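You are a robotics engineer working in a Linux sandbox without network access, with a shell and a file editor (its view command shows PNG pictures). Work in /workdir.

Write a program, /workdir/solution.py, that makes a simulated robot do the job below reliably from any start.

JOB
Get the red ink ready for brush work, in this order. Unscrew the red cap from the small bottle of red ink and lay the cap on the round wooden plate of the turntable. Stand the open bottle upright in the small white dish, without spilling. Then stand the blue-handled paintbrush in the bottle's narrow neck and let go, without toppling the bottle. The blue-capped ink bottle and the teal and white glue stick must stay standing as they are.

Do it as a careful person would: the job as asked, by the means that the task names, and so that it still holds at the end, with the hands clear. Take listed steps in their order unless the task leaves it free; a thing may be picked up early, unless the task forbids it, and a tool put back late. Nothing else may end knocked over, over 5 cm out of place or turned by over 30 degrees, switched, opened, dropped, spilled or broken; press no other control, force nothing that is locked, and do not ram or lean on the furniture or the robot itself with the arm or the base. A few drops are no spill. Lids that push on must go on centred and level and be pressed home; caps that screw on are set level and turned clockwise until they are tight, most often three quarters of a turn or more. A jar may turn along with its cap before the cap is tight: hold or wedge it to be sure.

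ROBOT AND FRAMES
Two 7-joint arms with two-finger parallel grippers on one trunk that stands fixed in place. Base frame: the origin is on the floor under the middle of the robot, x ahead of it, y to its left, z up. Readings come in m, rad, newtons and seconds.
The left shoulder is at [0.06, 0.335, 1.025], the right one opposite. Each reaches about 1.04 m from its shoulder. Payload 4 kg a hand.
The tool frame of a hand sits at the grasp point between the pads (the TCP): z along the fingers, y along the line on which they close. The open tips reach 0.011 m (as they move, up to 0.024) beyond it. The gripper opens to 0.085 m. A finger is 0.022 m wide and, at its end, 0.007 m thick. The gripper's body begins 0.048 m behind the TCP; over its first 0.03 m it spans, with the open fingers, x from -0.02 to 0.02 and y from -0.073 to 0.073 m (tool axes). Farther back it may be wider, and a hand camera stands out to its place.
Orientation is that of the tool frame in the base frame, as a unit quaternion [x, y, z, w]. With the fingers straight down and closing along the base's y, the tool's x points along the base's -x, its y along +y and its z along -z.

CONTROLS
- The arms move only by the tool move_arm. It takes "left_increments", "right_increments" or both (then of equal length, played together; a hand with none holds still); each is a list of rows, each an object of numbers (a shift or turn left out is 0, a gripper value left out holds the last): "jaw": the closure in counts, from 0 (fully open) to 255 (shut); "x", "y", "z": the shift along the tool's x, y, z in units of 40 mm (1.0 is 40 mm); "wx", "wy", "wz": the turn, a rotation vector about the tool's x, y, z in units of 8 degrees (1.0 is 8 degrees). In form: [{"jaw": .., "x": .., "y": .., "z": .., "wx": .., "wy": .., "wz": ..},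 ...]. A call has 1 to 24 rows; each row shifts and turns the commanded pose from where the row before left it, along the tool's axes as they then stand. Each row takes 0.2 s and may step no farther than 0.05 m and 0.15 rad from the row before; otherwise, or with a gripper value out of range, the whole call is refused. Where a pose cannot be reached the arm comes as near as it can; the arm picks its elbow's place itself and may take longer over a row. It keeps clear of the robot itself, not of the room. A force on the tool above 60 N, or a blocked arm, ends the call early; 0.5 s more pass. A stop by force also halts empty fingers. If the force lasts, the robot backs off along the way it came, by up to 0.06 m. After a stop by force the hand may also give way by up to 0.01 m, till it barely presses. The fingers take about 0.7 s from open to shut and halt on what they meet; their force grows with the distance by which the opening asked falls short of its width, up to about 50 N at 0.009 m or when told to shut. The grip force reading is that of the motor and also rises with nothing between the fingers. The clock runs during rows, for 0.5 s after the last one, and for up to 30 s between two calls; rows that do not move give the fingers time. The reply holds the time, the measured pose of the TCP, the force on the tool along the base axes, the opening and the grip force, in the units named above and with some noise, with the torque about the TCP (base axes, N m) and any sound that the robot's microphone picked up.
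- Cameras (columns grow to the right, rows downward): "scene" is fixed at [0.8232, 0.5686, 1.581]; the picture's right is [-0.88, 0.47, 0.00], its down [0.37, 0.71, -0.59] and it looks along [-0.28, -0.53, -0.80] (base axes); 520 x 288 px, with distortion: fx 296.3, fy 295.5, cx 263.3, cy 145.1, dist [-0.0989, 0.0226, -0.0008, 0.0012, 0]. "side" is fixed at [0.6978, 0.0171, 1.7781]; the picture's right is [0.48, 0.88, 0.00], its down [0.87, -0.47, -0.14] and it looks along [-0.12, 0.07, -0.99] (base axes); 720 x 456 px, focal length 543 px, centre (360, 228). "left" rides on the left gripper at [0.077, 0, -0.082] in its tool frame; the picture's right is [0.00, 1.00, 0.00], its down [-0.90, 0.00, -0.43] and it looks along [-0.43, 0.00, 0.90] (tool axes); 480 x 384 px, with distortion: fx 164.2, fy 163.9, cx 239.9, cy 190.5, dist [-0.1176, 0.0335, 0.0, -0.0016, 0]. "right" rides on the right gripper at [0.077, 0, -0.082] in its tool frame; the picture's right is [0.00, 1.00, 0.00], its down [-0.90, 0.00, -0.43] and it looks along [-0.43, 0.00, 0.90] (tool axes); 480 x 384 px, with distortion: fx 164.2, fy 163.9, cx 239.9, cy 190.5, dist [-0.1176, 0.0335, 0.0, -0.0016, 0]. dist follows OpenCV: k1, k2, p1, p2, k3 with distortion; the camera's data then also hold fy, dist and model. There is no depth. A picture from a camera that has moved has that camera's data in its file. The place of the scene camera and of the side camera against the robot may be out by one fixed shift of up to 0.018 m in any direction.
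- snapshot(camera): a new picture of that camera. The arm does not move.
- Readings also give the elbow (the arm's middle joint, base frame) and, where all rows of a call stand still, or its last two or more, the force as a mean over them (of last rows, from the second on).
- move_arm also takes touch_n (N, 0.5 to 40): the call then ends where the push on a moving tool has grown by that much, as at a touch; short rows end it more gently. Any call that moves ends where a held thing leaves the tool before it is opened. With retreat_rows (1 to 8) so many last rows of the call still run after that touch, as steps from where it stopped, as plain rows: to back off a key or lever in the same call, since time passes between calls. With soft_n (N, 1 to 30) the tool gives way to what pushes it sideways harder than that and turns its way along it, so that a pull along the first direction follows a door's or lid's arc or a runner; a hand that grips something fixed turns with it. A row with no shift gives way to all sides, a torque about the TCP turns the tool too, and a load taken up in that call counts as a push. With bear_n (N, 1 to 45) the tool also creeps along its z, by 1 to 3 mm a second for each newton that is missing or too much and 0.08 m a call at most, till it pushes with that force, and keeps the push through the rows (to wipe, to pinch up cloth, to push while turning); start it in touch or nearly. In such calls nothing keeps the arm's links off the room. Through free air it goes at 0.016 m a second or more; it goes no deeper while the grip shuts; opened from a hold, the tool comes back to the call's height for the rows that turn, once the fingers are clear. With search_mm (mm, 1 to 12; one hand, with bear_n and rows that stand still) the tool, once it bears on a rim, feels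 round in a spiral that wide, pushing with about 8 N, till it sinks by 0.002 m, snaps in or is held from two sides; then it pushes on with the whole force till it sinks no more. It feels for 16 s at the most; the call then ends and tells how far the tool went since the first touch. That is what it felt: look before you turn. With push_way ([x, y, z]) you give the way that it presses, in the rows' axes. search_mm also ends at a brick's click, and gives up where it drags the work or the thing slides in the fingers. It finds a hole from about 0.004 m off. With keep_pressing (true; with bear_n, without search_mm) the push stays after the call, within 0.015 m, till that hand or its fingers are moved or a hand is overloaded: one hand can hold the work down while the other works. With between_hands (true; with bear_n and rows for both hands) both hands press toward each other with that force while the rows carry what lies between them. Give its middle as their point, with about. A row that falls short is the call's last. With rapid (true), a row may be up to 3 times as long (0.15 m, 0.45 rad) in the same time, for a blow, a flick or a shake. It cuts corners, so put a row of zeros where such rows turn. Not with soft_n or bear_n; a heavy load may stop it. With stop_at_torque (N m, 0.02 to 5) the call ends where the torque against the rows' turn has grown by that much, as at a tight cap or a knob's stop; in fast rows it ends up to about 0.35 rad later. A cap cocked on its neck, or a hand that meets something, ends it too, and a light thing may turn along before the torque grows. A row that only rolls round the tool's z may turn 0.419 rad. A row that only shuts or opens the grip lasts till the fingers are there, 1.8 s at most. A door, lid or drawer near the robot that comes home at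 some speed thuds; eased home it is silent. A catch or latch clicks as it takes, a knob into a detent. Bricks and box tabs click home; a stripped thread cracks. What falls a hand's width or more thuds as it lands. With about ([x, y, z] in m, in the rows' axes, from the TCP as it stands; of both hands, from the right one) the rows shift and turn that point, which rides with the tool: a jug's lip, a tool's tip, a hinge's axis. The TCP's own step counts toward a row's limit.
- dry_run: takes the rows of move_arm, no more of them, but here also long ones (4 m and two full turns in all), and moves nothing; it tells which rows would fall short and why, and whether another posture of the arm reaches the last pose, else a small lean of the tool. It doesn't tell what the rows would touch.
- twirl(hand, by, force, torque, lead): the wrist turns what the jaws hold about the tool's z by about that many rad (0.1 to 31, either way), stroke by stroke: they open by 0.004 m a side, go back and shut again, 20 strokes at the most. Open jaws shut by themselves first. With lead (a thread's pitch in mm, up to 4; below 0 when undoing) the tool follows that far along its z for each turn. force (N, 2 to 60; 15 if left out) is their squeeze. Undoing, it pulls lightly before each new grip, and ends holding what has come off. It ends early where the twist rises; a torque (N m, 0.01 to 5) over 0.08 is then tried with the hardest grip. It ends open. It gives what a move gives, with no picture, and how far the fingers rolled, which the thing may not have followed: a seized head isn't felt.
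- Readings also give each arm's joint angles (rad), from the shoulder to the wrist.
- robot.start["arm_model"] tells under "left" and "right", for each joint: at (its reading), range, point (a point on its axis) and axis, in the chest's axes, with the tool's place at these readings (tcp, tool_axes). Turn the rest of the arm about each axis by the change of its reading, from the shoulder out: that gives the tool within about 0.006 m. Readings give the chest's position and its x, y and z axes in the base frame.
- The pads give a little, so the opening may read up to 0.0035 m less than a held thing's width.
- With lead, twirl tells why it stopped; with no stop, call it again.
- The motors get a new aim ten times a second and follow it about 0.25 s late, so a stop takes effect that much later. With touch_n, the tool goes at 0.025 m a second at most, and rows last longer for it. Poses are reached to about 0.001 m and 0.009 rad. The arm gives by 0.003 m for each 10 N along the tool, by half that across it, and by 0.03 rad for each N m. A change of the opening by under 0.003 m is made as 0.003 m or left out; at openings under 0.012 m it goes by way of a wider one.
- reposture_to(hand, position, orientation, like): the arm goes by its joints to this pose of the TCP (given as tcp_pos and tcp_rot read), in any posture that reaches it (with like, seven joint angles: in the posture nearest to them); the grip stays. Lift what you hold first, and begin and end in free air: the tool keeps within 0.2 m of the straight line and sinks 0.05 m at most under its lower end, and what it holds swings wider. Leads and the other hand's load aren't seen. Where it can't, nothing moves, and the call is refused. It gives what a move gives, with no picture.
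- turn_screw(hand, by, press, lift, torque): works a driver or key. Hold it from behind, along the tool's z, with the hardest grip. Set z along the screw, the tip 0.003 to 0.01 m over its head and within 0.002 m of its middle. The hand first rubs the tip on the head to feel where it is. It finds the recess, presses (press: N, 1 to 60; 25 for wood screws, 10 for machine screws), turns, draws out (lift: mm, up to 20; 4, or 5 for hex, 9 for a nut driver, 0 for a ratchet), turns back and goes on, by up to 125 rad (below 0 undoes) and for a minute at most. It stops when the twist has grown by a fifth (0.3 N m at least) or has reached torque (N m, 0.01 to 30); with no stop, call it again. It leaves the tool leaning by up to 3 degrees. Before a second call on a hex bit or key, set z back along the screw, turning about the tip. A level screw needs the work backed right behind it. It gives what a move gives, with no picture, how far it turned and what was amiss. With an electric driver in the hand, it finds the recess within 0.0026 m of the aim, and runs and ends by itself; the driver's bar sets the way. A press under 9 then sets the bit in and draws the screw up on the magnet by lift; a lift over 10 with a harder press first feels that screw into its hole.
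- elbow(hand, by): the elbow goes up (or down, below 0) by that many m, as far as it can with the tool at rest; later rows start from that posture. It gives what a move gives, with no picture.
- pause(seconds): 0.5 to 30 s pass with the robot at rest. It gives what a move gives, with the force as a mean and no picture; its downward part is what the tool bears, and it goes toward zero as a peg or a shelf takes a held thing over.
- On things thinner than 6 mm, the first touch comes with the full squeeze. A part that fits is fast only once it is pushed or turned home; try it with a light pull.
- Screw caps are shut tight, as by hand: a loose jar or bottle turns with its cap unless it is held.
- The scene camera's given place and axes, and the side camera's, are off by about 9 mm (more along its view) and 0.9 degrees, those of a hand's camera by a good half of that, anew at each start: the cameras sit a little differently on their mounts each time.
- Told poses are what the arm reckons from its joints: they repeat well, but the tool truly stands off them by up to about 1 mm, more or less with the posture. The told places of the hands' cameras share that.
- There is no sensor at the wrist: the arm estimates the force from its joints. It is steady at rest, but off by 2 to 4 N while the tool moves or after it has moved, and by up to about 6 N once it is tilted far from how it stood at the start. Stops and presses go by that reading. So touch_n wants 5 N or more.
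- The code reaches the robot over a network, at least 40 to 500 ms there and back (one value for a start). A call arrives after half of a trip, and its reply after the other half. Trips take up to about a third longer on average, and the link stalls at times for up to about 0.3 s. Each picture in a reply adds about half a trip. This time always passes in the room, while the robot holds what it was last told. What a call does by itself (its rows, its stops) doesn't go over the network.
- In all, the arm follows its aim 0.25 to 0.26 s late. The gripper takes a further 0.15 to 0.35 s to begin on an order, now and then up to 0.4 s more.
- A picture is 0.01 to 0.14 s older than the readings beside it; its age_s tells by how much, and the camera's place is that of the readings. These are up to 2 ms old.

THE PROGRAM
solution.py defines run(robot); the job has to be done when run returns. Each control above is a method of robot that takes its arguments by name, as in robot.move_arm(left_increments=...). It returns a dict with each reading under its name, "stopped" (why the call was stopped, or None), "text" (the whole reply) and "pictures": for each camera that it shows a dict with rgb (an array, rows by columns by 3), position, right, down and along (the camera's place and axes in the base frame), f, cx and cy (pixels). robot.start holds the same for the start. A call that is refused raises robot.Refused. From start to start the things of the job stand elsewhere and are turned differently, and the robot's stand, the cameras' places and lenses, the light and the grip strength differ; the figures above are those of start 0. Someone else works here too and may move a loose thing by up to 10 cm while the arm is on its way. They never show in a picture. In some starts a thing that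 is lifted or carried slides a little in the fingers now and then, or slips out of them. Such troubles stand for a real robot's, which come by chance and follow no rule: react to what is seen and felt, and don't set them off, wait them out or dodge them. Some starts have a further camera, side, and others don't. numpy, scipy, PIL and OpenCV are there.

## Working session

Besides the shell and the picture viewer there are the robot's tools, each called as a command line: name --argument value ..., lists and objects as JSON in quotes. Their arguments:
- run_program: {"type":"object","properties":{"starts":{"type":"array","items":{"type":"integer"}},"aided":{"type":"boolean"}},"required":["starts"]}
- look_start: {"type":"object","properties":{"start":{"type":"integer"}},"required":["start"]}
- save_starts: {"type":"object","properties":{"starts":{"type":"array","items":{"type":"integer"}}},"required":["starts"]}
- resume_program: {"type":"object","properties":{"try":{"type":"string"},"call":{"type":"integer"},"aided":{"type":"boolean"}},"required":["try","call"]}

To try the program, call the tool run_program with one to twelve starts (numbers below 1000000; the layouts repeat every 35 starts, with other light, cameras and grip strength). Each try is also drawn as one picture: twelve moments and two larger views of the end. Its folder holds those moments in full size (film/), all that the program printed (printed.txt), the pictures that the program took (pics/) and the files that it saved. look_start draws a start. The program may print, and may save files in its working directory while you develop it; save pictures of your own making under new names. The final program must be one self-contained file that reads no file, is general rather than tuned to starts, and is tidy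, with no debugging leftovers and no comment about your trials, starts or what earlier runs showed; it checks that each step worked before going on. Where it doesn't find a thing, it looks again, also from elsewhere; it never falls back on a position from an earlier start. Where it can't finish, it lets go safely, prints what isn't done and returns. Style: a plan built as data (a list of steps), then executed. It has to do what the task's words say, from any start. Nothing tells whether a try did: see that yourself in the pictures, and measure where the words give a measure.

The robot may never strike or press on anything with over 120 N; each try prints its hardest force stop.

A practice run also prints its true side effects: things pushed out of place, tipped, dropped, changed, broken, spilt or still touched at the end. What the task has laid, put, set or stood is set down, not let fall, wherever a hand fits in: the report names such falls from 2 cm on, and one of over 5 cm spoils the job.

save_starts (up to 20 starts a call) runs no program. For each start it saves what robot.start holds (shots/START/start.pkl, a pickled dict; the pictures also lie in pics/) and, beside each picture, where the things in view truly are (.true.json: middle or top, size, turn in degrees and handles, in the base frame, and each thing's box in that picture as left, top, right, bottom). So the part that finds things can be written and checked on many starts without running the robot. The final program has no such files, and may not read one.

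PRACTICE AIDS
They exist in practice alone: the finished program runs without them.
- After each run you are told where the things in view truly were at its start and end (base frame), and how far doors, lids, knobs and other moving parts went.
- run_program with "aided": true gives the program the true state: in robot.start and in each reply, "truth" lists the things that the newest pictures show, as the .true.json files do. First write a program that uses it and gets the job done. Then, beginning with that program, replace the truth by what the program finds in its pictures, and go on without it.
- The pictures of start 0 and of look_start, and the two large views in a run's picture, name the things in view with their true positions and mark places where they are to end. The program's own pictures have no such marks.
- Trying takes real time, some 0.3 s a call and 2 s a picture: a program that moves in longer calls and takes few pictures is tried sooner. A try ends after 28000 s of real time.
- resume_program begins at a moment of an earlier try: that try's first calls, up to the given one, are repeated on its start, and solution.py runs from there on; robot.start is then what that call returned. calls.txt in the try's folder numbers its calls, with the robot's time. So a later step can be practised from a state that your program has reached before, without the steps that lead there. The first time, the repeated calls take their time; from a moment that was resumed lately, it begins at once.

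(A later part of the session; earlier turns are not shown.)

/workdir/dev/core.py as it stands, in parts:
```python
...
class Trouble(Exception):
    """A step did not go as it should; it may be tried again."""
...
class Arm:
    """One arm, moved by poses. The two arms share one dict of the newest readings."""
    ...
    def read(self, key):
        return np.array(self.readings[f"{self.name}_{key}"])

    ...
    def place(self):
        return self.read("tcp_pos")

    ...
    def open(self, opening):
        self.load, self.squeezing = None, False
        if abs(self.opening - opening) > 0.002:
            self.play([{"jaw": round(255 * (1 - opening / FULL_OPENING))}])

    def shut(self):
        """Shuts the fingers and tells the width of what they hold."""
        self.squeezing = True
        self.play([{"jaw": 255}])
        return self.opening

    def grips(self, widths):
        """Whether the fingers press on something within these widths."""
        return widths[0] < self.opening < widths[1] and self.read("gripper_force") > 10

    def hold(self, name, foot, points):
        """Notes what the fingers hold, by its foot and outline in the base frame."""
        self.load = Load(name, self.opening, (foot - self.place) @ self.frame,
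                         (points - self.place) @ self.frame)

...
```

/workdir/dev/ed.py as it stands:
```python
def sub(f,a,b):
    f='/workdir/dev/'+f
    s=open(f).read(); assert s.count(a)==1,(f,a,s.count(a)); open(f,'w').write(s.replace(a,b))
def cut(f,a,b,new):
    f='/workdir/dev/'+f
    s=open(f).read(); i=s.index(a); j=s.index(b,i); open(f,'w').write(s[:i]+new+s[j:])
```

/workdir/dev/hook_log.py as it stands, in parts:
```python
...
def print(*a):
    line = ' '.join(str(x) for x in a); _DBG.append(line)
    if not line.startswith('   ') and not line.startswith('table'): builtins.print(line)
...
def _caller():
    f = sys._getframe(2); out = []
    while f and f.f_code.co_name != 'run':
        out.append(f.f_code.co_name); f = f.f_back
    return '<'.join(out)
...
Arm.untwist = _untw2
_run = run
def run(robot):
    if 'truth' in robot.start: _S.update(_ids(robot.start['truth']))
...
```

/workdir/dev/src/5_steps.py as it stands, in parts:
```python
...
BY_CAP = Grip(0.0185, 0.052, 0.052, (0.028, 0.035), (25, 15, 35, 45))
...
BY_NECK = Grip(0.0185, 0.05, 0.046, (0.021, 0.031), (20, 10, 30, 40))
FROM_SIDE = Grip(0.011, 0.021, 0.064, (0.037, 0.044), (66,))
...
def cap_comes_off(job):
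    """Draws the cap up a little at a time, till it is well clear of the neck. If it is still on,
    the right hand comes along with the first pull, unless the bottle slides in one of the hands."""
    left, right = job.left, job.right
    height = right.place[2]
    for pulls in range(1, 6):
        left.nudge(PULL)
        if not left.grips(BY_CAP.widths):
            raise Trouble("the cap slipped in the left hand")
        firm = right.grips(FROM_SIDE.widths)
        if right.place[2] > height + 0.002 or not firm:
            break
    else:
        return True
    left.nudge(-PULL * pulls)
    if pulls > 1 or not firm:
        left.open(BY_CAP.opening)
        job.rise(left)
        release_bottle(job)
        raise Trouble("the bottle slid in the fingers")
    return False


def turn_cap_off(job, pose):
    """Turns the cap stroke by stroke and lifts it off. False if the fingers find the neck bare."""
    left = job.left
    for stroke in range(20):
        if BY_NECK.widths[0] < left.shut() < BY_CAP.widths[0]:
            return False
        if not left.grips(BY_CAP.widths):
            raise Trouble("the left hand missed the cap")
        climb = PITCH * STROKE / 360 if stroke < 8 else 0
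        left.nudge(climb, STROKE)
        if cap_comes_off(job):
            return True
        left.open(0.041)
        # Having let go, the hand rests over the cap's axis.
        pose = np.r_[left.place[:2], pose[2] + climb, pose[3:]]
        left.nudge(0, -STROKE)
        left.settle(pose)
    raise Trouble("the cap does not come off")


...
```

resume_program --try "runs/034_start97" --call 175 --aided true

```text
start 97: the program ran to its end; ended at 261 s after 7 calls; force stops 0; side effects: ink red is still touched; ink red/cap is still touched; picture: runs/036_start97/film.png
truly, at the start (base frame, m): ink bottle middle [0.77, 0.0, 0.778], turned -90.0 degrees; turntable top [0.7, 0.38, 0.795], turned -90.0 degrees; mixing dish middle [0.641, 0.134, 0.765], turned 149.0 degrees; ink brush middle [0.72, -0.21, 0.755], turned -90.0 degrees; ink bottle middle [0.81, -0.11, 0.778], turned -90.0 degrees; glue stick middle [0.765, 0.152, 0.798], turned 118.0 degrees; ink bottle cap middle [0.81, -0.11, 0.803], turned -90.0 degrees; ink bottle cap middle [0.77, 0.0, 0.803], turned -90.0 degrees
truly, at the end (base frame, m): ink bottle middle [0.688, 0.032, 0.778], turned -90.0 degrees; turntable top [0.7, 0.38, 0.795], turned -90.0 degrees; mixing dish middle [0.687, 0.218, 0.765], turned 151.0 degrees; ink brush middle [0.72, -0.21, 0.755], turned -90.0 degrees; ink bottle middle [0.81, -0.11, 0.778], turned -90.0 degrees; glue stick middle [0.765, 0.152, 0.798], turned 118.0 degrees; ink bottle cap middle [0.689, 0.033, 0.85], turned -30.0 degrees; ink bottle cap middle [0.81, -0.11, 0.803], turned -90.0 degrees; graphite pencil middle [1.016, -0.023, 0.754], turned -2.0 degrees; dip pen middle [1.015, -0.077, 0.754], turned 95.0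 degrees; turntable plate middle [0.7, 0.38, 0.788], turned to -0.0 degrees (shut 0.0, open 360.0); model turntable middle [0.7, 0.38, 0.765], turned -90.0 degrees; ink brush middle [1.025, -0.134, 0.754], turned -95.0 degrees; ruler middle [1.01, -0.205, 0.751], turned 2.0 degrees; drawing sheet middle [1.05, 0.246, 0.75], its own corners [[0.902, 0.451, 0.75], [0.9, 0.04, 0.758], [1.198, 0.04, 0.754], [1.198, 0.46, 0.754]], 100% lying open
truly, parts that move: turntable plate turns from 0 (shut) to 360 (open) degrees: -0 at the start, -0 to -0 on the way, -0 at the end
start 252.4 L [0.689, 0.0328, 0.8223] 0.0312 46.1 None
     ink bottle cap [0.689, 0.032, 0.806] -30.0 0
pull 253.7 L [0.6887, 0.0333, 0.8298] 0.0312 6.4 None
     ink bottle cap [0.689, 0.033, 0.814] -30.0 0
pull 255.1 L [0.689, 0.0333, 0.837] 0.0312 45.4 None
     ink bottle cap [0.689, 0.033, 0.821] -30.0 0
pull 256.4 L [0.6886, 0.033, 0.844] 0.0312 45.3 None
     ink bottle cap [0.689, 0.033, 0.828] -30.0 0
pull 257.8 L [0.6885, 0.0332, 0.8516] 0.0312 45.7 None
     ink bottle cap [0.689, 0.033, 0.836] -30.0 0
pull 259.1 L [0.6887, 0.0331, 0.8589] 0.0312 45.9 None
     ink bottle cap [0.689, 0.033, 0.843] -30.0 0
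pull 260.6 L [0.6884, 0.0333, 0.8657] 0.0312 45.3 None
     ink bottle cap [0.688, 0.033, 0.85] -30.0 0
     ink bottle cap [0.689, 0.033, 0.85] -30.0 0
```

```bash
cd /workdir/dev; python3 - <<'EOF'
from ed import *
f='src/5_steps.py'
sub(f,'''        if not left.grips(BY_CAP.widths):
            raise Trouble("the cap slipped in the left hand")
        firm = right.grips(FROM_SIDE.widths)
''','''        if left.opening < BY_CAP.widths[0]:
            raise Trouble("the cap slipped out of the left hand")
        firm = right.opening > FROM_SIDE.widths[0] and right.read("gripper_force") > 10
''')
sub(f,'''        if BY_NECK.widths[0] < left.shut() < BY_CAP.widths[0]:
            return False
        if not left.grips(BY_CAP.widths):
''','''        width = left.shut()
        if BY_NECK.widths[0] < width < BY_CAP.widths[0]:
            return False
        if not BY_CAP.widths[0] <= width < BY_CAP.widths[1]:
''')
f='src/3_arm.py'
cut(f,'    def grips(self, widths):','    def hold(self, name','')
s=open('hook_log.py').read()
add='''_nudge0 = Arm.nudge
def _nudgeL(self, rise, turn=0):
    try: _nudge0(self, rise, turn)
    finally:
        if _caller().startswith('cap_comes_off') and rise > 0:
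            f = sys._getframe(1).f_locals; r = f['right']
            print('   pull', f['pulls'], round(r.place[2] - f['height'], 4), self.opening, self.read('gripper_force'), r.opening, r.read('gripper_force'))
Arm.nudge = _nudgeL
_run = run
'''
assert s.count('_run = run\n')==1
open('hook_log.py','w').write(s.replace('_run = run\n',add))
EOF
./build.sh log; sed -n '/^def cap_comes_off/,/^def bottle_open/p' core.py
```

```text
def cap_comes_off(job):
    """Draws the cap up a little at a time, till it is well clear of the neck. If it is still on,
    the right hand comes along with the first pull, unless the bottle slides in one of the hands."""
    left, right = job.left, job.right
    height = right.place[2]
    for pulls in range(1, 6):
        left.nudge(PULL)
        if left.opening < BY_CAP.widths[0]:
            raise Trouble("the cap slipped out of the left hand")
        firm = right.opening > FROM_SIDE.widths[0] and right.read("gripper_force") > 10
        if right.place[2] > height + 0.002 or not firm:
            break
    else:
        return True
    left.nudge(-PULL * pulls)
    if pulls > 1 or not firm:
        left.open(BY_CAP.opening)
        job.rise(left)
        release_bottle(job)
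        raise Trouble("the bottle slid in the fingers")
    return False


def turn_cap_off(job, pose):
    """Turns the cap stroke by stroke and lifts it off. False if the fingers find the neck bare."""
    left = job.left
    for stroke in range(20):
        width = left.shut()
        if BY_NECK.widths[0] < width < BY_CAP.widths[0]:
            return False
        if not BY_CAP.widths[0] <= width < BY_CAP.widths[1]:
            raise Trouble("the left hand missed the cap")
        climb = PITCH * STROKE / 360 if stroke < 8 else 0
        left.nudge(climb, STROKE)
        if cap_comes_off(job):
            return True
        left.open(0.041)
        # Having let go, the hand rests over the cap's axis.
        pose = np.r_[left.place[:2], pose[2] + climb, pose[3:]]
        left.nudge(0, -STROKE)
        left.settle(pose)
    raise Trouble("the cap does not come off")


def unscrew_cap(job):
    """The right hand holds the bottle while the left takes the cap off."""
    left, right, name = job.left, job.right, "closed bottle"
    if not right.load:
        job.park(left)
        take(job, right, name, FROM_SIDE, lambda: holds(job, job.things[name]))
    pose = turning_pose(job.things[name], right.pose[3] - STROKE / 2)
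    job.travel(left, shifted(pose, 0.09 * UP))
    left.open(BY_CAP.opening)
    left.move(shifted(pose, 0.025 * UP))
    if left.feel_toward(pose, 0.003) > 0.005:
        raise Trouble("the left hand met something on its way to the cap")
    taken = turn_cap_off(job, pose)
    cap = left.place - (BY_CAP.depth + BY_CAP.height - CAP_SEAT) * UP
    left.hold("cap", cap, cap + rings(PROFILES["cap"]))
    job.things["cap"], job.things["open bottle"] = cap, job.things.pop(name)
    right.load = right.load._replace(name="open bottle")
    if not taken:
        left.lose()


def bottle_open(job):
```

run_program --starts '[94,95,97,1032,1007,99,100,101,102,103,104,105]' --aided true

```text
start 94: the program ran to its end; ended at 400 s after 289 calls; force stops 0; side effects: none; picture: runs/037_start94/film.png
truly, at the start (base frame, m): ink bottle middle [0.67, -0.05, 0.778], turned -90.0 degrees; turntable top [0.6, 0.33, 0.795], turned -90.0 degrees; mixing dish middle [0.541, 0.126, 0.765], turned -65.0 degrees; ink brush middle [0.62, -0.26, 0.755], turned -90.0 degrees; ink bottle middle [0.71, -0.16, 0.778], turned -90.0 degrees; glue stick middle [0.522, 0.219, 0.798], turned -14.0 degrees; turntable plate middle [0.6, 0.33, 0.788], turned to -0.0 degrees (shut 0.0, open 360.0); ink bottle cap middle [0.71, -0.16, 0.803], turned -90.0 degrees; ink bottle cap middle [0.67, -0.05, 0.803], turned -90.0 degrees; model turntable middle [0.6, 0.33, 0.765], turned -90.0 degrees
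truly, at the end (base frame, m): ink bottle middle [0.542, 0.126, 0.785], turned -52.0 degrees; turntable top [0.6, 0.33, 0.795], turned -89.0 degrees; mixing dish middle [0.541, 0.126, 0.765], turned -65.0 degrees; ink brush middle [0.557, 0.135, 0.849], turned 179.0 degrees; ink bottle middle [0.71, -0.16, 0.778], turned -90.0 degrees; glue stick middle [0.522, 0.219, 0.798], turned -14.0 degrees; ink bottle cap middle [0.599, 0.329, 0.801], turned -30.0 degrees; turntable plate middle [0.6, 0.33, 0.788], turned to 0.8 degrees (shut 0.0, open 360.0); ink bottle cap middle [0.71, -0.16, 0.803], turned -90.0 degrees
truly, parts that move: turntable plate turns from 0 (shut) to 360 (open) degrees: -0 at the start, -0 to 0.8 on the way, 0.8 at the end
While trying to stand the red ink where both hands reach it: the closed bottle slipped out of the left hand.
While trying to unscrew the red cap: the bottle slid in the fingers.
While trying to take up the brush: the brush slipped out of the right hand.
The job is done.

start 95: the program ran to its end; ended at 329 s after 215 calls; force stops 0; side effects: none; picture: runs/037_start95/film.png
truly, at the start (base frame, m): ink bottle middle [0.72, -0.1, 0.778], turned -90.0 degrees; turntable top [0.65, 0.28, 0.795], turned -90.0 degrees; mixing dish middle [0.748, 0.024, 0.765], turned -31.0 degrees; ink brush middle [0.67, -0.31, 0.755], turned -90.0 degrees; ink bottle middle [0.76, -0.21, 0.778], turned -90.0 degrees; glue stick middle [0.593, 0.094, 0.798], turned -50.0 degrees; ink bottle cap middle [0.72, -0.1, 0.803], turned -90.0 degrees; ink bottle cap middle [0.76, -0.21, 0.803], turned -90.0 degrees; turntable plate middle [0.65, 0.28, 0.788], turned to -0.0 degrees (shut 0.0, open 360.0);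 model turntable middle [0.65, 0.28, 0.765], turned -90.0 degrees
truly, at the end (base frame, m): ink bottle middle [0.749, 0.023, 0.785], turned -90.0 degrees; turntable top [0.65, 0.28, 0.795], turned -90.0 degrees; mixing dish middle [0.748, 0.024, 0.765], turned -31.0 degrees; ink brush middle [0.764, 0.034, 0.849], turned -167.0 degrees; ink bottle middle [0.76, -0.21, 0.778], turned -90.0 degrees; glue stick middle [0.593, 0.094, 0.798], turned -50.0 degrees; ink bottle cap middle [0.65, 0.281, 0.801], turned -46.0 degrees; turntable plate middle [0.65, 0.28, 0.788], turned to -0.3 degrees (shut 0.0, open 360.0); ink bottle cap middle [0.76, -0.21, 0.803], turned -90.0 degrees
truly, parts that move: turntable plate turns from 0 (shut) to 360 (open) degrees: -0 at the start, -0.3 to -0 on the way, -0.3 at the end
The job is done.

start 97: the program ran to its end; ended at 281 s after 206 calls; force stops 0; side effects: none; picture: runs/037_start97/film.png
truly, at the start (base frame, m): ink bottle middle [0.77, 0.0, 0.778], turned -90.0 degrees; turntable top [0.7, 0.38, 0.795], turned -90.0 degrees; mixing dish middle [0.641, 0.134, 0.765], turned 149.0 degrees; ink brush middle [0.72, -0.21, 0.755], turned -90.0 degrees; ink bottle middle [0.81, -0.11, 0.778], turned -90.0 degrees; glue stick middle [0.765, 0.152, 0.798], turned 118.0 degrees; ink bottle cap middle [0.81, -0.11, 0.803], turned -90.0 degrees; ink bottle cap middle [0.77, 0.0, 0.803], turned -90.0 degrees
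truly, at the end (base frame, m): ink bottle middle [0.642, 0.133, 0.785], turned -94.0 degrees; turntable top [0.7, 0.38, 0.795], turned -90.0 degrees; mixing dish middle [0.641, 0.134, 0.765], turned 149.0 degrees; ink brush middle [0.657, 0.143, 0.849], turned -173.0 degrees; ink bottle middle [0.81, -0.11, 0.778], turned -90.0 degrees; glue stick middle [0.765, 0.152, 0.798], turned 118.0 degrees; ink bottle cap middle [0.701, 0.378, 0.801], turned -86.0 degrees; turntable plate middle [0.7, 0.38, 0.788], turned to -0.1 degrees (shut 0.0, open 360.0)
truly, parts that move: turntable plate turns from 0 (shut) to 360 (open) degrees: -0 at the start, -0.1 to -0 on the way, -0.1 at the end
The job is done.

start 1032: the program ran to its end; ended at 335 s after 225 calls; force stops 0; side effects: none; picture: runs/037_start1032/film.png
truly, at the start (base frame, m): ink bottle middle [0.72, -0.1, 0.778], turned -90.0 degrees; turntable top [0.65, 0.28, 0.795], turned -90.0 degrees; mixing dish middle [0.593, 0.095, 0.765], turned -113.0 degrees; ink brush middle [0.67, -0.31, 0.755], turned -90.0 degrees; ink bottle middle [0.76, -0.21, 0.778], turned -90.0 degrees; glue stick middle [0.761, 0.349, 0.798], turned -147.0 degrees; turntable plate middle [0.65, 0.28, 0.788], turned to -0.0 degrees (shut 0.0, open 360.0); model turntable middle [0.65, 0.28, 0.765], turned -90.0 degrees; ink bottle cap middle [0.72, -0.1, 0.803], turned -90.0 degrees
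truly, at the end (base frame, m): ink bottle middle [0.593, 0.094, 0.785], turned -88.0 degrees; turntable top [0.65, 0.28, 0.795], turned -90.0 degrees; mixing dish middle [0.593, 0.095, 0.765], turned -113.0 degrees; ink brush middle [0.609, 0.104, 0.849], turned -176.0 degrees; ink bottle middle [0.76, -0.21, 0.778], turned -90.0 degrees; glue stick middle [0.761, 0.349, 0.798], turned -147.0 degrees; ink bottle cap middle [0.651, 0.281, 0.801], turned -107.0 degrees; turntable plate middle [0.65, 0.28, 0.788], turned to -0.1 degrees (shut 0.0, open 360.0); model turntable middle [0.65, 0.28, 0.765], turned -90.0 degrees; ink bottle cap middle [0.76, -0.21, 0.803], turned -90.0 degrees
truly, parts that move: turntable plate turns from 0 (shut) to 360 (open) degrees: -0 at the start, -0.1 to -0 on the way, -0.1 at the end
While trying to stand the red ink where both hands reach it: the closed bottle slipped out of the left hand.
The job is done.

start 1007: the program ran to its end; ended at 369 s after 268 calls; force stops 0; side effects: mixing dish was pushed out of place; picture: runs/037_start1007/film.png
truly, at the start (base frame, m): ink bottle middle [0.77, 0.0, 0.778], turned -90.0 degrees; turntable top [0.7, 0.38, 0.795], turned -90.0 degrees; mixing dish middle [0.641, 0.134, 0.765], turned 149.0 degrees; ink brush middle [0.72, -0.21, 0.755], turned -90.0 degrees; ink bottle middle [0.81, -0.11, 0.778], turned -90.0 degrees; glue stick middle [0.765, 0.152, 0.798], turned 118.0 degrees; turntable plate middle [0.7, 0.38, 0.788], turned to -0.0 degrees (shut 0.0, open 360.0); model turntable middle [0.7, 0.38, 0.765], turned -90.0 degrees; ink bottle cap middle [0.77, 0.0, 0.803], turned -90.0 degrees
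truly, at the end (base frame, m): ink bottle middle [0.62, 0.194, 0.785], turned -79.0 degrees; turntable top [0.7, 0.38, 0.795], turned -89.0 degrees; mixing dish middle [0.618, 0.194, 0.765], turned 149.0 degrees; ink brush middle [0.635, 0.204, 0.849], turned -168.0 degrees; ink bottle middle [0.81, -0.11, 0.778], turned -90.0 degrees; glue stick middle [0.765, 0.152, 0.798], turned 118.0 degrees; ink bottle cap middle [0.7, 0.381, 0.801], turned -27.0 degrees; turntable plate middle [0.7, 0.38, 0.788], turned to 1.2 degrees (shut 0.0, open 360.0)
truly, parts that move: turntable plate turns from 0 (shut) to 360 (open) degrees: -0 at the start, -0 to 1.2 on the way, 1.2 at the end
While trying to stand the open bottle in the dish: the dish was not where it had been.
While trying to take up the brush: the brush slipped out of the right hand.
The job is done.

start 99: the program ran to its end; ended at 302 s after 257 calls; force stops 0; side effects: none; picture: runs/037_start99/film.png
truly, at the start (base frame, m): ink bottle middle [0.67, 0.0, 0.778], turned -90.0 degrees; turntable top [0.6, 0.38, 0.795], turned -90.0 degrees; mixing dish middle [0.65, 0.158, 0.765], turned -174.0 degrees; ink brush middle [0.62, -0.21, 0.755], turned -90.0 degrees; ink bottle middle [0.71, -0.11, 0.778], turned -90.0 degrees; glue stick middle [0.495, 0.158, 0.798], turned -147.0 degrees; turntable plate middle [0.6, 0.38, 0.788], turned to -0.0 degrees (shut 0.0, open 360.0); model turntable middle [0.6, 0.38, 0.765], turned -90.0 degrees; ink bottle cap middle [0.71, -0.11, 0.803], turned -90.0 degrees; ink bottle cap middle [0.67, 0.0, 0.803], turned -90.0 degrees
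truly, at the end (base frame, m): ink bottle middle [0.651, 0.156, 0.785], turned -87.0 degrees; turntable top [0.6, 0.38, 0.795], turned -90.0 degrees; mixing dish middle [0.65, 0.158, 0.765], turned -174.0 degrees; ink brush middle [0.666, 0.166, 0.849], turned -175.0 degrees; ink bottle middle [0.71, -0.11, 0.778], turned -90.0 degrees; glue stick middle [0.495, 0.158, 0.798], turned -147.0 degrees; ink bottle cap middle [0.601, 0.382, 0.801], turned -36.0 degrees; turntable plate middle [0.6, 0.38, 0.788], turned to 0.0 degrees (shut 0.0, open 360.0); light box switch middle [0.809, -0.634, 0.775], turned to -10.0 degrees (shut -10.0, open 10.0); ink bottle cap middle [0.71, -0.11, 0.803], turned -90.0 degrees
truly, parts that move: turntable plate turns from 0 (shut) to 360 (open) degrees: -0 at the start, -0 to -0 on the way, 0 at the end; light box switch turns from -10 (shut) to 10 (open) degrees: -10 at the start, -10 to -10 on the way, -10 at the end
UNTWIST left [ 2.34 -0.7   1.54  1.61  0.7   1.56  2.33] [ 0.08  0.26 -0.05  1.58  0.01  1.31  3.01] survey<attempt
While trying to take up the brush: the brush slipped out of the right hand.
The job is done.

start 100: the program ran to its end; ended at 310 s after 238 calls; force stops 0; side effects: none; picture: runs/037_start100/film.png
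truly, at the start (base frame, m): ink bottle middle [0.72, 0.0, 0.778], turned -90.0 degrees; turntable top [0.65, 0.38, 0.795], turned -90.0 degrees; mixing dish middle [0.699, 0.156, 0.765], turned -82.0 degrees; ink brush middle [0.67, -0.21, 0.755], turned -90.0 degrees; ink bottle middle [0.76, -0.11, 0.778], turned -90.0 degrees; glue stick middle [0.562, 0.223, 0.798], turned 91.0 degrees; turntable plate middle [0.65, 0.38, 0.788], turned to -0.0 degrees (shut 0.0, open 360.0); model turntable middle [0.65, 0.38, 0.765], turned -90.0 degrees; ink bottle cap middle [0.72, 0.0, 0.803], turned -90.0 degrees; ink bottle cap middle [0.76, -0.11, 0.803], turned -90.0 degrees
truly, at the end (base frame, m): ink bottle middle [0.699, 0.156, 0.785], turned -89.0 degrees; turntable top [0.65, 0.38, 0.795], turned -90.0 degrees; mixing dish middle [0.699, 0.156, 0.765], turned -82.0 degrees; ink brush middle [0.716, 0.165, 0.849], turned -123.0 degrees; ink bottle middle [0.76, -0.11, 0.778], turned -90.0 degrees; glue stick middle [0.562, 0.223, 0.798], turned 91.0 degrees; ink bottle cap middle [0.648, 0.379, 0.801], turned -85.0 degrees; turntable plate middle [0.65, 0.38, 0.788], turned to -0.0 degrees (shut 0.0, open 360.0)
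truly, parts that move: turntable plate turns from 0 (shut) to 360 (open) degrees: -0 at the start, -0 to -0 on the way, -0 at the end
While trying to take up the brush: the brush slipped out of the right hand.
The job is done.

start 101: the program ran to its end; ended at 389 s after 253 calls; force stops 0; side effects: none; picture: runs/037_start101/film.png
truly, at the start (base frame, m): ink bottle middle [0.72, -0.1, 0.778], turned -90.0 degrees; turntable top [0.65, 0.28, 0.795], turned -90.0 degrees; mixing dish middle [0.605, 0.054, 0.765], turned 62.0 degrees; ink brush middle [0.67, -0.31, 0.755], turned -90.0 degrees; ink bottle middle [0.76, -0.21, 0.778], turned -90.0 degrees; glue stick middle [0.738, 0.395, 0.798], turned -35.0 degrees; ink bottle cap middle [0.72, -0.1, 0.803], turned -90.0 degrees; ink bottle cap middle [0.76, -0.21, 0.803], turned -90.0 degrees; turntable plate middle [0.65, 0.28, 0.788], turned to -0.0 degrees (shut 0.0, open 360.0); model turntable middle [0.65, 0.28, 0.765], turned -90.0 degrees
truly, at the end (base frame, m): ink bottle middle [0.606, 0.054, 0.785], turned -94.0 degrees; turntable top [0.65, 0.28, 0.795], turned -90.0 degrees; mixing dish middle [0.605, 0.054, 0.765], turned 62.0 degrees; ink brush middle [0.623, 0.062, 0.849], turned 133.0 degrees; ink bottle middle [0.76, -0.21, 0.778], turned -90.0 degrees; glue stick middle [0.738, 0.395, 0.798], turned -35.0 degrees; ink bottle cap middle [0.651, 0.282, 0.801], turned -106.0 degrees; turntable plate middle [0.65, 0.28, 0.788], turned to -0.4 degrees (shut 0.0, open 360.0); ink bottle cap middle [0.76, -0.21, 0.803], turned -90.0 degrees
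truly, parts that move: turntable plate turns from 0 (shut) to 360 (open) degrees: -0 at the start, -0.4 to -0 on the way, -0.4 at the end
While trying to unscrew the red cap: the bottle slid in the fingers.
While trying to stand the brush in the bottle's neck: the brush slipped out of the right hand.
The job is done.

start 102: the program ran to its end; ended at 312 s after 231 calls; force stops 0; side effects: none; picture: runs/037_start102/film.png
truly, at the start (base frame, m): ink bottle middle [0.67, -0.1, 0.778], turned -90.0 degrees; turntable top [0.6, 0.28, 0.795], turned -90.0 degrees; mixing dish middle [0.589, 0.006, 0.765], turned -81.0 degrees; ink brush middle [0.62, -0.31, 0.755], turned -90.0 degrees; ink bottle middle [0.71, -0.21, 0.778], turned -90.0 degrees; glue stick middle [0.597, 0.151, 0.798], turned -155.0 degrees; turntable plate middle [0.6, 0.28, 0.788], turned to -0.0 degrees (shut 0.0, open 360.0); ink bottle cap middle [0.67, -0.1, 0.803], turned -90.0 degrees; ink bottle cap middle [0.71, -0.21, 0.803], turned -90.0 degrees
truly, at the end (base frame, m): ink bottle middle [0.589, 0.005, 0.785], turned -133.0 degrees; turntable top [0.6, 0.28, 0.795], turned -90.0 degrees; mixing dish middle [0.589, 0.006, 0.765], turned -81.0 degrees; ink brush middle [0.605, 0.014, 0.849], turned -169.0 degrees; ink bottle middle [0.71, -0.21, 0.778], turned -90.0 degrees; glue stick middle [0.597, 0.151, 0.798], turned -155.0 degrees; ink bottle cap middle [0.603, 0.282, 0.801], turned -90.0 degrees; turntable plate middle [0.6, 0.28, 0.788], turned to -0.1 degrees (shut 0.0, open 360.0); model turntable middle [0.6, 0.28, 0.765], turned -90.0 degrees; ink bottle cap middle [0.71, -0.21, 0.803], turned -90.0 degrees
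truly, parts that move: turntable plate turns from 0 (shut) to 360 (open) degrees: -0 at the start, -0.1 to -0 on the way, -0.1 at the end
While trying to stand the red ink where both hands reach it: the closed bottle slipped out of the left hand.
The job is done.

start 103: the program ran to its end; ended at 514 s after 286 calls; force stops 0; side effects: none; picture: runs/037_start103/film.png
truly, at the start (base frame, m): ink bottle middle [0.67, -0.1, 0.778], turned -90.0 degrees; turntable top [0.6, 0.28, 0.795], turned -90.0 degrees; mixing dish middle [0.58, 0.022, 0.765], turned 25.0 degrees; ink brush middle [0.62, -0.31, 0.755], turned -90.0 degrees; ink bottle middle [0.71, -0.21, 0.778], turned -90.0 degrees; glue stick middle [0.599, 0.135, 0.798], turned 137.0 degrees; turntable plate middle [0.6, 0.28, 0.788], turned to -0.0 degrees (shut 0.0, open 360.0); ink bottle cap middle [0.71, -0.21, 0.803], turned -90.0 degrees; ink bottle cap middle [0.67, -0.1, 0.803], turned -90.0 degrees; model turntable middle [0.6, 0.28, 0.765], turned -90.0 degrees
truly, at the end (base frame, m): ink bottle middle [0.551, 0.083, 0.785], turned -65.0 degrees; turntable top [0.6, 0.28, 0.795], turned -90.0 degrees; mixing dish middle [0.55, 0.084, 0.765], turned 22.0 degrees; ink brush middle [0.567, 0.093, 0.849], turned -127.0 degrees; ink bottle middle [0.71, -0.21, 0.778], turned -90.0 degrees; glue stick middle [0.599, 0.135, 0.798], turned 137.0 degrees; ink bottle cap middle [0.603, 0.281, 0.801], turned -39.0 degrees; turntable plate middle [0.6, 0.28, 0.788], turned to 0.0 degrees (shut 0.0, open 360.0); ink bottle cap middle [0.71, -0.21, 0.803], turned -90.0 degrees
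truly, parts that move: turntable plate turns from 0 (shut) to 360 (open) degrees: -0 at the start, -0 to -0 on the way, 0 at the end
While trying to unscrew the red cap: the bottle slid in the fingers.
While trying to stand the open bottle in the dish: the open bottle slipped out of the left hand.
While trying to regroup: the left hand did not get where it was sent.
While trying to stand the brush in the bottle's neck: the brush slipped out of the right hand.
The job is done.

start 104: the program ran to its end; ended at 308 s after 230 calls; force stops 0; side effects: none; picture: runs/037_start104/film.png
truly, at the start (base frame, m): ink bottle middle [0.72, -0.05, 0.778], turned -90.0 degrees; turntable top [0.65, 0.33, 0.795], turned -90.0 degrees; mixing dish middle [0.747, 0.161, 0.765], turned 99.0 degrees; ink brush middle [0.67, -0.26, 0.755], turned -90.0 degrees; ink bottle middle [0.76, -0.16, 0.778], turned -90.0 degrees; glue stick middle [0.627, 0.172, 0.798], turned -87.0 degrees; turntable plate middle [0.65, 0.33, 0.788], turned to -0.0 degrees (shut 0.0, open 360.0); model turntable middle [0.65, 0.33, 0.765], turned -90.0 degrees; ink bottle cap middle [0.72, -0.05, 0.803], turned -90.0 degrees; ink bottle cap middle [0.76, -0.16, 0.803], turned -90.0 degrees
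truly, at the end (base frame, m): ink bottle middle [0.748, 0.16, 0.785], turned -89.0 degrees; turntable top [0.65, 0.33, 0.795], turned -90.0 degrees; mixing dish middle [0.747, 0.161, 0.765], turned 99.0 degrees; ink brush middle [0.764, 0.169, 0.849], turned -176.0 degrees; ink bottle middle [0.76, -0.16, 0.778], turned -90.0 degrees; glue stick middle [0.627, 0.172, 0.798], turned -87.0 degrees; ink bottle cap middle [0.652, 0.331, 0.801], turned -31.0 degrees; turntable plate middle [0.65, 0.33, 0.788], turned to 0.2 degrees (shut 0.0, open 360.0); ink bottle cap middle [0.76, -0.16, 0.803], turned -90.0 degrees
truly, parts that move: turntable plate turns from 0 (shut) to 360 (open) degrees: -0 at the start, -0 to 0.2 on the way, 0.2 at the end
While trying to stand the brush in the bottle's neck: the brush slipped out of the right hand.
The job is done.

start 105: the program ran to its end; ended at 305 s after 210 calls; force stops 0; side effects: none; picture: runs/037_start105/film.png
truly, at the start (base frame, m): ink bottle middle [0.72, -0.05, 0.778], turned -90.0 degrees; turntable top [0.65, 0.33, 0.795], turned -90.0 degrees; mixing dish middle [0.69, 0.041, 0.765], turned 109.0 degrees; ink brush middle [0.67, -0.26, 0.755], turned -90.0 degrees; ink bottle middle [0.76, -0.16, 0.778], turned -90.0 degrees; glue stick middle [0.775, 0.354, 0.798], turned -82.0 degrees; turntable plate middle [0.65, 0.33, 0.788], turned to -0.0 degrees (shut 0.0, open 360.0); model turntable middle [0.65, 0.33, 0.765], turned -90.0 degrees; ink bottle cap middle [0.72, -0.05, 0.803], turned -90.0 degrees; ink bottle cap middle [0.76, -0.16, 0.803], turned -90.0 degrees
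truly, at the end (base frame, m): ink bottle middle [0.689, 0.04, 0.785], turned -95.0 degrees; turntable top [0.65, 0.33, 0.795], turned -90.0 degrees; mixing dish middle [0.69, 0.041, 0.765], turned 109.0 degrees; ink brush middle [0.706, 0.049, 0.849], turned -179.0 degrees; ink bottle middle [0.76, -0.16, 0.778], turned -90.0 degrees; glue stick middle [0.775, 0.354, 0.798], turned -82.0 degrees; ink bottle cap middle [0.652, 0.333, 0.801], turned -43.0 degrees; turntable plate middle [0.65, 0.33, 0.788], turned to 0.0 degrees (shut 0.0, open 360.0); ink bottle cap middle [0.76, -0.16, 0.803], turned -90.0 degrees
truly, parts that move: turntable plate turns from 0 (shut) to 360 (open) degrees: -0 at the start, -0 to -0 on the way, 0 at the end
The job is done.
```

```bash
cd /workdir; grep -v "joints\|located\|   pull" runs/037_start1007/debug.txt | cut -c1-190 | sed -n '/lay_cap/,$p' | head -50; echo; for r in 026 027 028 029 037; do echo -n "$r: "; for d in runs/${r}_*; do echo -n "$(grep -c 'slipped\|slid' $d/printed.txt) "; done; echo; done
```

```text
   T 16 set_down<lay_cap<attempt cap [0.702, 0.378, 0.824] -28.0 0
   note 16 set_down<lay_cap<attempt plate seen upd err [ 0.6  1.1 -0.7] 
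   stop left move<feel_toward<set_down<lay_cap<attempt [0.7003 0.3811 0.8183] [-0.9  0.5 -0.2] stopped in row 10 (left hand): TOUCH
   T 17 stays<set_down<lay_cap<attempt cap [0.7, 0.381, 0.801] -27.0 0
   note 17 stays<set_down<lay_cap<attempt cap seen upd err [-0.6 -0.7 -0.2] 
   note 18 seek<stand_bottle<attempt dish seen upd err [-0.4  1.3 -0.7] 
   note 19 stays<as_planned<close_in<take<pick_up<stand_bottl open bottle seen upd err [-1.2  0.2 -0.7] 
   note 20 stays<as_planned<close_in<take<pick_up<stand_bottl open bottle seen upd err [-0.8  0.2 -0.7] 
   shut left 0.0409 [  0.6787   0.0398   0.7864 -25.853   19.8697] [ 0.1 -0.5 -0.3] 238.6
   T 21 set_down<stand_bottle<attempt red [0.64, 0.135, 0.805] -87.0 2
   T 21 set_down<stand_bottle<attempt dish [0.618, 0.194, 0.765] 149.0 0
   note 21 set_down<stand_bottle<attempt dish UNSEEN  err [ 22.6 -58.7  -0.7] 
   T 22 set_down<put_aside<set_down<stand_bottle red [0.683, 0.037, 0.806] -84.0 2
   stop left move<feel_toward<set_down<put_aside<set_down<stand_bottle<at [0.678  0.04   0.7996] [-0.8  0.3  0.1] stopped in row 11 (left hand): TOUCH
   stop left move<feel_toward<set_down<put_aside<set_down<stand_bottle<at [0.6772 0.0405 0.7992] [-0.2 -1.  -1.5] stopped in row 4 (left hand): TOUCH
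   T 23 stays<set_down<put_aside<set_down<stand_ red [0.683, 0.037, 0.778] -80.0 0
   note 23 stays<set_down<put_aside<set_down<stand_bottle<att open bottle seen upd err [-0.4  1.  -0.7] 
   note 24 refresh<seek<set_down<stand_bottle<attempt dish seen upd err [-0.8  1.1 -0.7] 
   note 24 seek<set_down<stand_bottle<attempt dish seen upd err [-0.8  1.1 -0.7] 
While trying to stand the open bottle in the dish: the dish was not where it had been.
   note 25 seek<stand_bottle<attempt dish seen  err [-0.8  1.1 -0.7] 
   note 26 stays<as_planned<close_in<take<pick_up<stand_bottl open bottle seen upd err [-0.4  1.  -0.7] 
   note 27 stays<as_planned<close_in<take<pick_up<stand_bottl open bottle seen upd err [-0.4  1.  -0.7] 
   shut left 0.0403 [  0.6772   0.041    0.7854 -25.4456  19.9439] [-0.5 -0.1 -0.3] 277.3
   T 28 set_down<stand_bottle<attempt red [0.618, 0.194, 0.818] -78.0 0
   note 28 set_down<stand_bottle<attempt dish seen upd err [ 0.4  0.7 -0.7] 
   stop left move<feel_toward<set_down<stand_bottle<attempt [0.6134 0.1966 0.7927] [-2.1 -1.  -0.5] stopped in row 14 (left hand): TOUCH
   T 29 stays<set_down<stand_bottle<attempt red [0.62, 0.194, 0.785] -79.0 0
   note 29 stays<set_down<stand_bottle<attempt open bottle seen upd err [-1.2  0.3 -0.7] 
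   note 30 stays<as_planned<close_in<grip_brush<take_brush<at brush seen upd err [ 1.2  0.6 -0.2] 
   note 31 stays<as_planned<close_in<grip_brush<take_brush<at brush seen upd err [ 0.7  0.4 -0.2] 
   stop right move<feel_toward<grip_brush<take_brush<attempt [ 0.688  -0.2103  0.7759] [-0.6 -1.1  1.7] stopped in row 6 (right hand): TOUCH
   shut right 0.0084 [ 0.6887 -0.2113  0.7768  3.0435 35.0601] [-0.4 -0.7  2.1] 308.0
   stop right move<lift<grip_brush<take_brush<attempt [ 0.6885 -0.2114  0.8067] [-1.8 -2.5  0.1] stopped in row 4 (right hand): the held thing left the tool
While trying to take up the brush: the brush slipped out of the right hand.
   T 32 watch<search_views<seek<regroup<attempt brush [0.714, -0.211, 0.755] -90.0 91
   note 32 seek<regroup<attempt brush seen upd err [ 0.6  1.1 -0.2] 
   note 33 stays<as_planned<close_in<grip_brush<take_brush<at brush seen upd err [ 1.3  0.7 -0.2] 
   note 34 stays<as_planned<close_in<grip_brush<take_brush<at brush seen upd err [ 1.2  0.6 -0.2] 
   stop right move<feel_toward<grip_brush<take_brush<attempt [ 0.684  -0.2125  0.7759] [ 0.  -1.1  1.5] stopped in row 7 (right hand): TOUCH
   shut right 0.0084 [ 0.6843 -0.2123  0.7775  3.0498 34.6882] [-2.2 -1.4  2. ] 327.9
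   T 35 views_of_held_brush<check_aim<aim_brush< brush [0.626, 0.198, 0.93] -173.0 5
   note 35 check_aim<aim_brush<stand_brush<attempt dish seen  err [ 0.4  0.7 -0.7] 
   held 35 (array([-2.1, -1. , -1.1]), array([-0.7,  1. ,  0.3]))
   note 35 check_aim<aim_brush<stand_brush<attempt open bottle seen  err [-1.2  0.3 -0.7] 
   stop right move<feel_toward<stand_brush<attempt [0.6041 0.1867 0.8892] [-1.  -2.4  2. ] stopped in row 6 (right hand): TOUCH
   T 36 stand_brush<attempt brush [0.622, 0.196, 0.856] -173.0 4
   held 36 (array([0.6, 0.4, 0.9]), array([0.3, 0.9, 0.9]))
   T 37 stand_brush<attempt brush [0.635, 0.204, 0.849] -168.0 22
   note 37 stand_brush<attempt brush seen upd err [-16.2  -9.7   8.3] BAD

026: 1 0 0 0 0 0 
027: 0 0 0 2 0 0 0 1 0 0 0 0 
028: 0 0 0 0 0 0 0 0 0 0 0 0 
029: 0 0 1 0 0 0 0 0 0 0 0 1 
037: 1 1 2 1 3 1 1 0 3 0 0 1 
```

```bash
cd /workdir; grep -v "joints\|located\|   pull" runs/037_start103/debug.txt | cut -c1-190 | sed -n '/lay_cap/,$p' | head -44; cat dev/logs.py
```

```text
   T 18 set_down<lay_cap<attempt cap [0.601, 0.281, 0.831] -40.0 0
   note 18 set_down<lay_cap<attempt plate seen upd err [ 0.6 -0.2  2. ] 
   stop left move<feel_toward<set_down<lay_cap<attempt [0.6004 0.2796 0.8186] [2.2 0.1 0.5] stopped in row 9 (left hand): TOUCH
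   T 19 stays<set_down<lay_cap<attempt cap [0.603, 0.281, 0.801] -39.0 0
   note 19 stays<set_down<lay_cap<attempt cap seen upd err [-1.2 -2.4  2.5] 
   note 20 refresh<seek<stand_bottle<attempt dish seen upd err [-1.4  0.   2. ] 
   note 20 seek<stand_bottle<attempt dish seen upd err [-1.4  0.   2. ] 
   note 21 stays<as_planned<close_in<take<pick_up<stand_bottl open bottle seen upd err [-1.6 -0.7  2. ] 
   note 22 stays<as_planned<close_in<take<pick_up<stand_bottl open bottle seen upd err [-1.6 -0.7  2. ] 
   shut left 0.0403 [  0.6134  -0.0743   0.7888 -37.023   20.0976] [0.8 1.6 0.7] 340.7
While trying to stand the open bottle in the dish: the open bottle slipped out of the left hand.
While trying to regroup: the left hand did not get where it was sent.
   T 23 watch<search_views<seek<stand_bottle<att red [0.604, -0.008, 0.778] -79.0 0
   note 23 seek<stand_bottle<attempt dish seen upd err [-1.4  0.   2. ] 
   note 24 stays<as_planned<close_in<take<pick_up<stand_bottl open bottle seen upd err [-1.9 -0.6  2. ] 
   note 25 seek<close_in<take<pick_up<stand_bottle<attempt open bottle seen upd err [-1.5 -0.6  2. ] 
   note 26 stays<as_planned<close_in<take<pick_up<stand_bottl open bottle seen upd err [-1.9 -0.6  2. ] 
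   note 27 stays<as_planned<close_in<take<pick_up<stand_bottl open bottle seen upd err [-2.3 -0.2  2. ] 
   shut left 0.0403 [  0.5962  -0.0046   0.7888 -32.3031  19.6985] [2.1 0.7 0.2] 382.1
   T 28 set_down<stand_bottle<attempt red [0.55, 0.084, 0.818] -65.0 1
   note 28 set_down<stand_bottle<attempt dish seen upd err [-0.6  0.   2. ] 
   stop left move<feel_toward<set_down<stand_bottle<attempt [0.5446 0.085  0.7962] [ 0.3 -1.6  1.5] stopped in row 14 (left hand): TOUCH
   T 29 stays<set_down<stand_bottle<attempt red [0.551, 0.083, 0.785] -65.0 0
   note 29 stays<set_down<stand_bottle<attempt open bottle seen upd err [-1.2  0.6  2. ] 
   note 30 stays<as_planned<close_in<grip_brush<take_brush<at brush seen upd err [-2.   0.4  2.5] 
   note 31 stays<as_planned<close_in<grip_brush<take_brush<at brush seen upd err [-2.3  0.3  2.5] 
   stop right move<feel_toward<grip_brush<take_brush<attempt [ 0.5889 -0.3118  0.7762] [1.3 0.4 2.3] stopped in row 8 (right hand): TOUCH
   shut right 0.0084 [ 0.5894 -0.3118  0.7772  4.4276 25.0886] [1.1 0.4 1. ] 423.6
   stop right move<travel<aim_brush<stand_brush<attempt [ 0.5635 -0.1025  0.8913] [-0.9 -0.2  0. ] stopped in row 16 (right hand): the held thing left the tool
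While trying to stand the brush in the bottle's neck: the brush slipped out of the right hand.
   T 32 watch<search_views<seek<regroup<attempt brush [0.567, -0.114, 0.755] 25.0 91
   note 32 refresh<seek<regroup<attempt brush seen upd err [-1.8  1.4  2.5] 
   note 32 seek<regroup<attempt brush seen upd err [-1.8  1.5  2.5] 
   note 33 stays<as_planned<close_in<grip_brush<take_brush<at brush seen upd err [-0.6  2.6  2.5] 
   note 34 stays<as_planned<close_in<grip_brush<take_brush<at brush seen upd err [-0.7  2.8  2.5] 
   stop right move<feel_toward<grip_brush<take_brush<attempt [ 0.5551 -0.0834  0.7756] [ 1.3 -0.9  1.7] stopped in row 8 (right hand): TOUCH
   shut right 0.0084 [  0.5554  -0.0833   0.7766 -68.5518  34.7919] [ 1.7 -0.9  0.4] 459.3
   T 35 views_of_held_brush<check_aim<aim_brush< brush [0.558, 0.09, 0.931] -128.0 5
   note 35 check_aim<aim_brush<stand_brush<attempt dish seen  err [-0.6  0.   2. ] 
   held 35 (array([-0.1,  0.2, -2.2]), array([-0.2, -1. ,  0.9]))
   note 35 check_aim<aim_brush<stand_brush<attempt open bottle seen  err [-1.2  0.6  2. ] 
   stop right move<feel_toward<stand_brush<attempt [0.536  0.0752 0.89  ] [0.5 0.6 1.3] stopped in row 6 (right hand): TOUCH
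   T 36 stand_brush<attempt brush [0.554, 0.085, 0.856] -128.0 5
   held 36 (array([-0.5, -0.3, -1.8]), array([-1. , -0.1, -1.1]))
import pickle,cv2,numpy as np,glob
def logs(f):
    L=pickle.load(open(f if f.endswith('pkl') else f+'/log.pkl','rb'))
    for l in L: l['pic']['rgb']=cv2.imdecode(l['pic']['rgb'],1)
    return L
if __name__=='__main__':
    import sys; from sheet import sheet
    L=logs(sys.argv[1]); idx=eval(sys.argv[2]); ims=[]
    for i in idx:
        if i>=len(L): continue
        im=L[i]['pic']['rgb'][...,::-1].copy(); cv2.putText(im,f"{i} {L[i]['hand'][0]} {L[i]['who'][-28:]}",(4,378),0,.5,(0,255,255),1); ims.append(im)
    sheet(ims,int(sys.argv[3]) if len(sys.argv)>3 else 4,'/workdir/dev/s1.png',float(sys.argv[4]) if len(sys.argv)>4 else 1)
```

```bash
cd /workdir; echo "open bottle over dish:"; grep -H "T [0-9]* set_down<stand_bottle<attempt.* red " runs/0[2-3]*/debug.txt | sed 's/.*runs\///; s/\/debug.*red/ /' | tr -d '[],' | awk '{print $4, $6}' | sort | uniq -c | tr '\n' ';'; echo; echo "closed:"; grep -H "T [0-9]* set_down<bring_bottle<attempt.* red " runs/0[2-3]*/debug.txt | sed 's/.*runs\///; s/\/debug.*red/ /' | tr -d '[],' | awk '{print $4, $6}' | sort | uniq -c | tr '\n' ';'; echo; grep -h "^While" runs/0[12]*/printed.txt runs/03[07]*/printed.txt | grep "slip\|slid" | sort | uniq -c; for d in runs/0[12]* runs/03[07]*; do if ! grep -q INJECT $d/printed.txt 2>/dev/null && grep -q "slipped\|slid" $d/printed.txt; then echo -n "${d#runs/}:$(grep -c 'slipped\|slid' $d/printed.txt) "; fi; done; echo; ls -d runs/0[12]* | wc -l; grep -h "   pull" runs/037*/debug.txt | awk '$5<30 || $7<30 || ($2>1 && $3>0.001)'
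```

```text
open bottle over dish:
      1 0.805 2;     10 0.817 0;     52 0.818 0;      7 0.818 1;      6 0.819 0;
closed:
      1 0.778 1;      7 0.789 0;      5 0.789 1;     38 0.79 0;     16 0.79 1;      6 0.791 0;      2 0.791 1;      2 0.792 0;      3 0.793 0;      2 0.794 0;      1 0.794 1;
     10 While trying to lay the cap on the turntable's plate: the cap slipped out of the left hand.
     29 While trying to stand the brush in the bottle's neck: the brush slipped out of the right hand.
     17 While trying to stand the open bottle in the dish: the open bottle slipped out of the left hand.
     13 While trying to stand the red ink where both hands reach it: the closed bottle slipped out of the left hand.
      6 While trying to take up the brush: the brush slipped out of the right hand.
      3 While trying to unscrew the red cap: the bottle slid in the fingers.
      1 While trying to unscrew the red cap: the cap slipped out of the left hand.
014_start12:1 014_start9:1 018_start18:1 018_start20:3 018_start21:1 018_start25:1 018_start27:1 025_start58:1 026_start32:1 027_start73:2 027_start77:1 029_start1007:1 029_start1032:1 037_start100:1 037_start1007:1 037_start101:2 037_start102:1 037_start103:3 037_start1032:1 037_start104:1 037_start94:3 037_start99:1 
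124
   pull 1 0.001 0.0324 1.7 0.0408 55.6
   pull 2 0.0036 0.0316 54.7 0.0408 54.6
   pull 2 0.0048 0.0312 47.1 0.0408 47.0
   pull 2 0.0051 0.0312 56.8 0.0399 56.1
   pull 4 -0.0001 0.0316 7.2 0.0408 54.3
```

```bash
cd /workdir/dev; python3 logs.py ../runs/037_start1007 "[20,21,22,28]" 2 1.3; awk '$2>236 && $2<256' ../runs/037_start1007/calls.txt
```

```text
156 236.6 s move_arm
157 238.6 s move_arm
158 239.6 s move_arm
159 239.8 s dry_run
160 239.9 s dry_run
161 241.1 s move_arm
162 241.3 s dry_run
163 244.2 s move_arm
164 244.3 s snapshot
165 245.2 s dry_run
166 245.4 s dry_run
167 247.6 s move_arm
168 247.8 s snapshot
169 250.9 s move_arm
170 251.8 s move_arm
171 253.3 s move_arm
172 254.7 s move_arm
```

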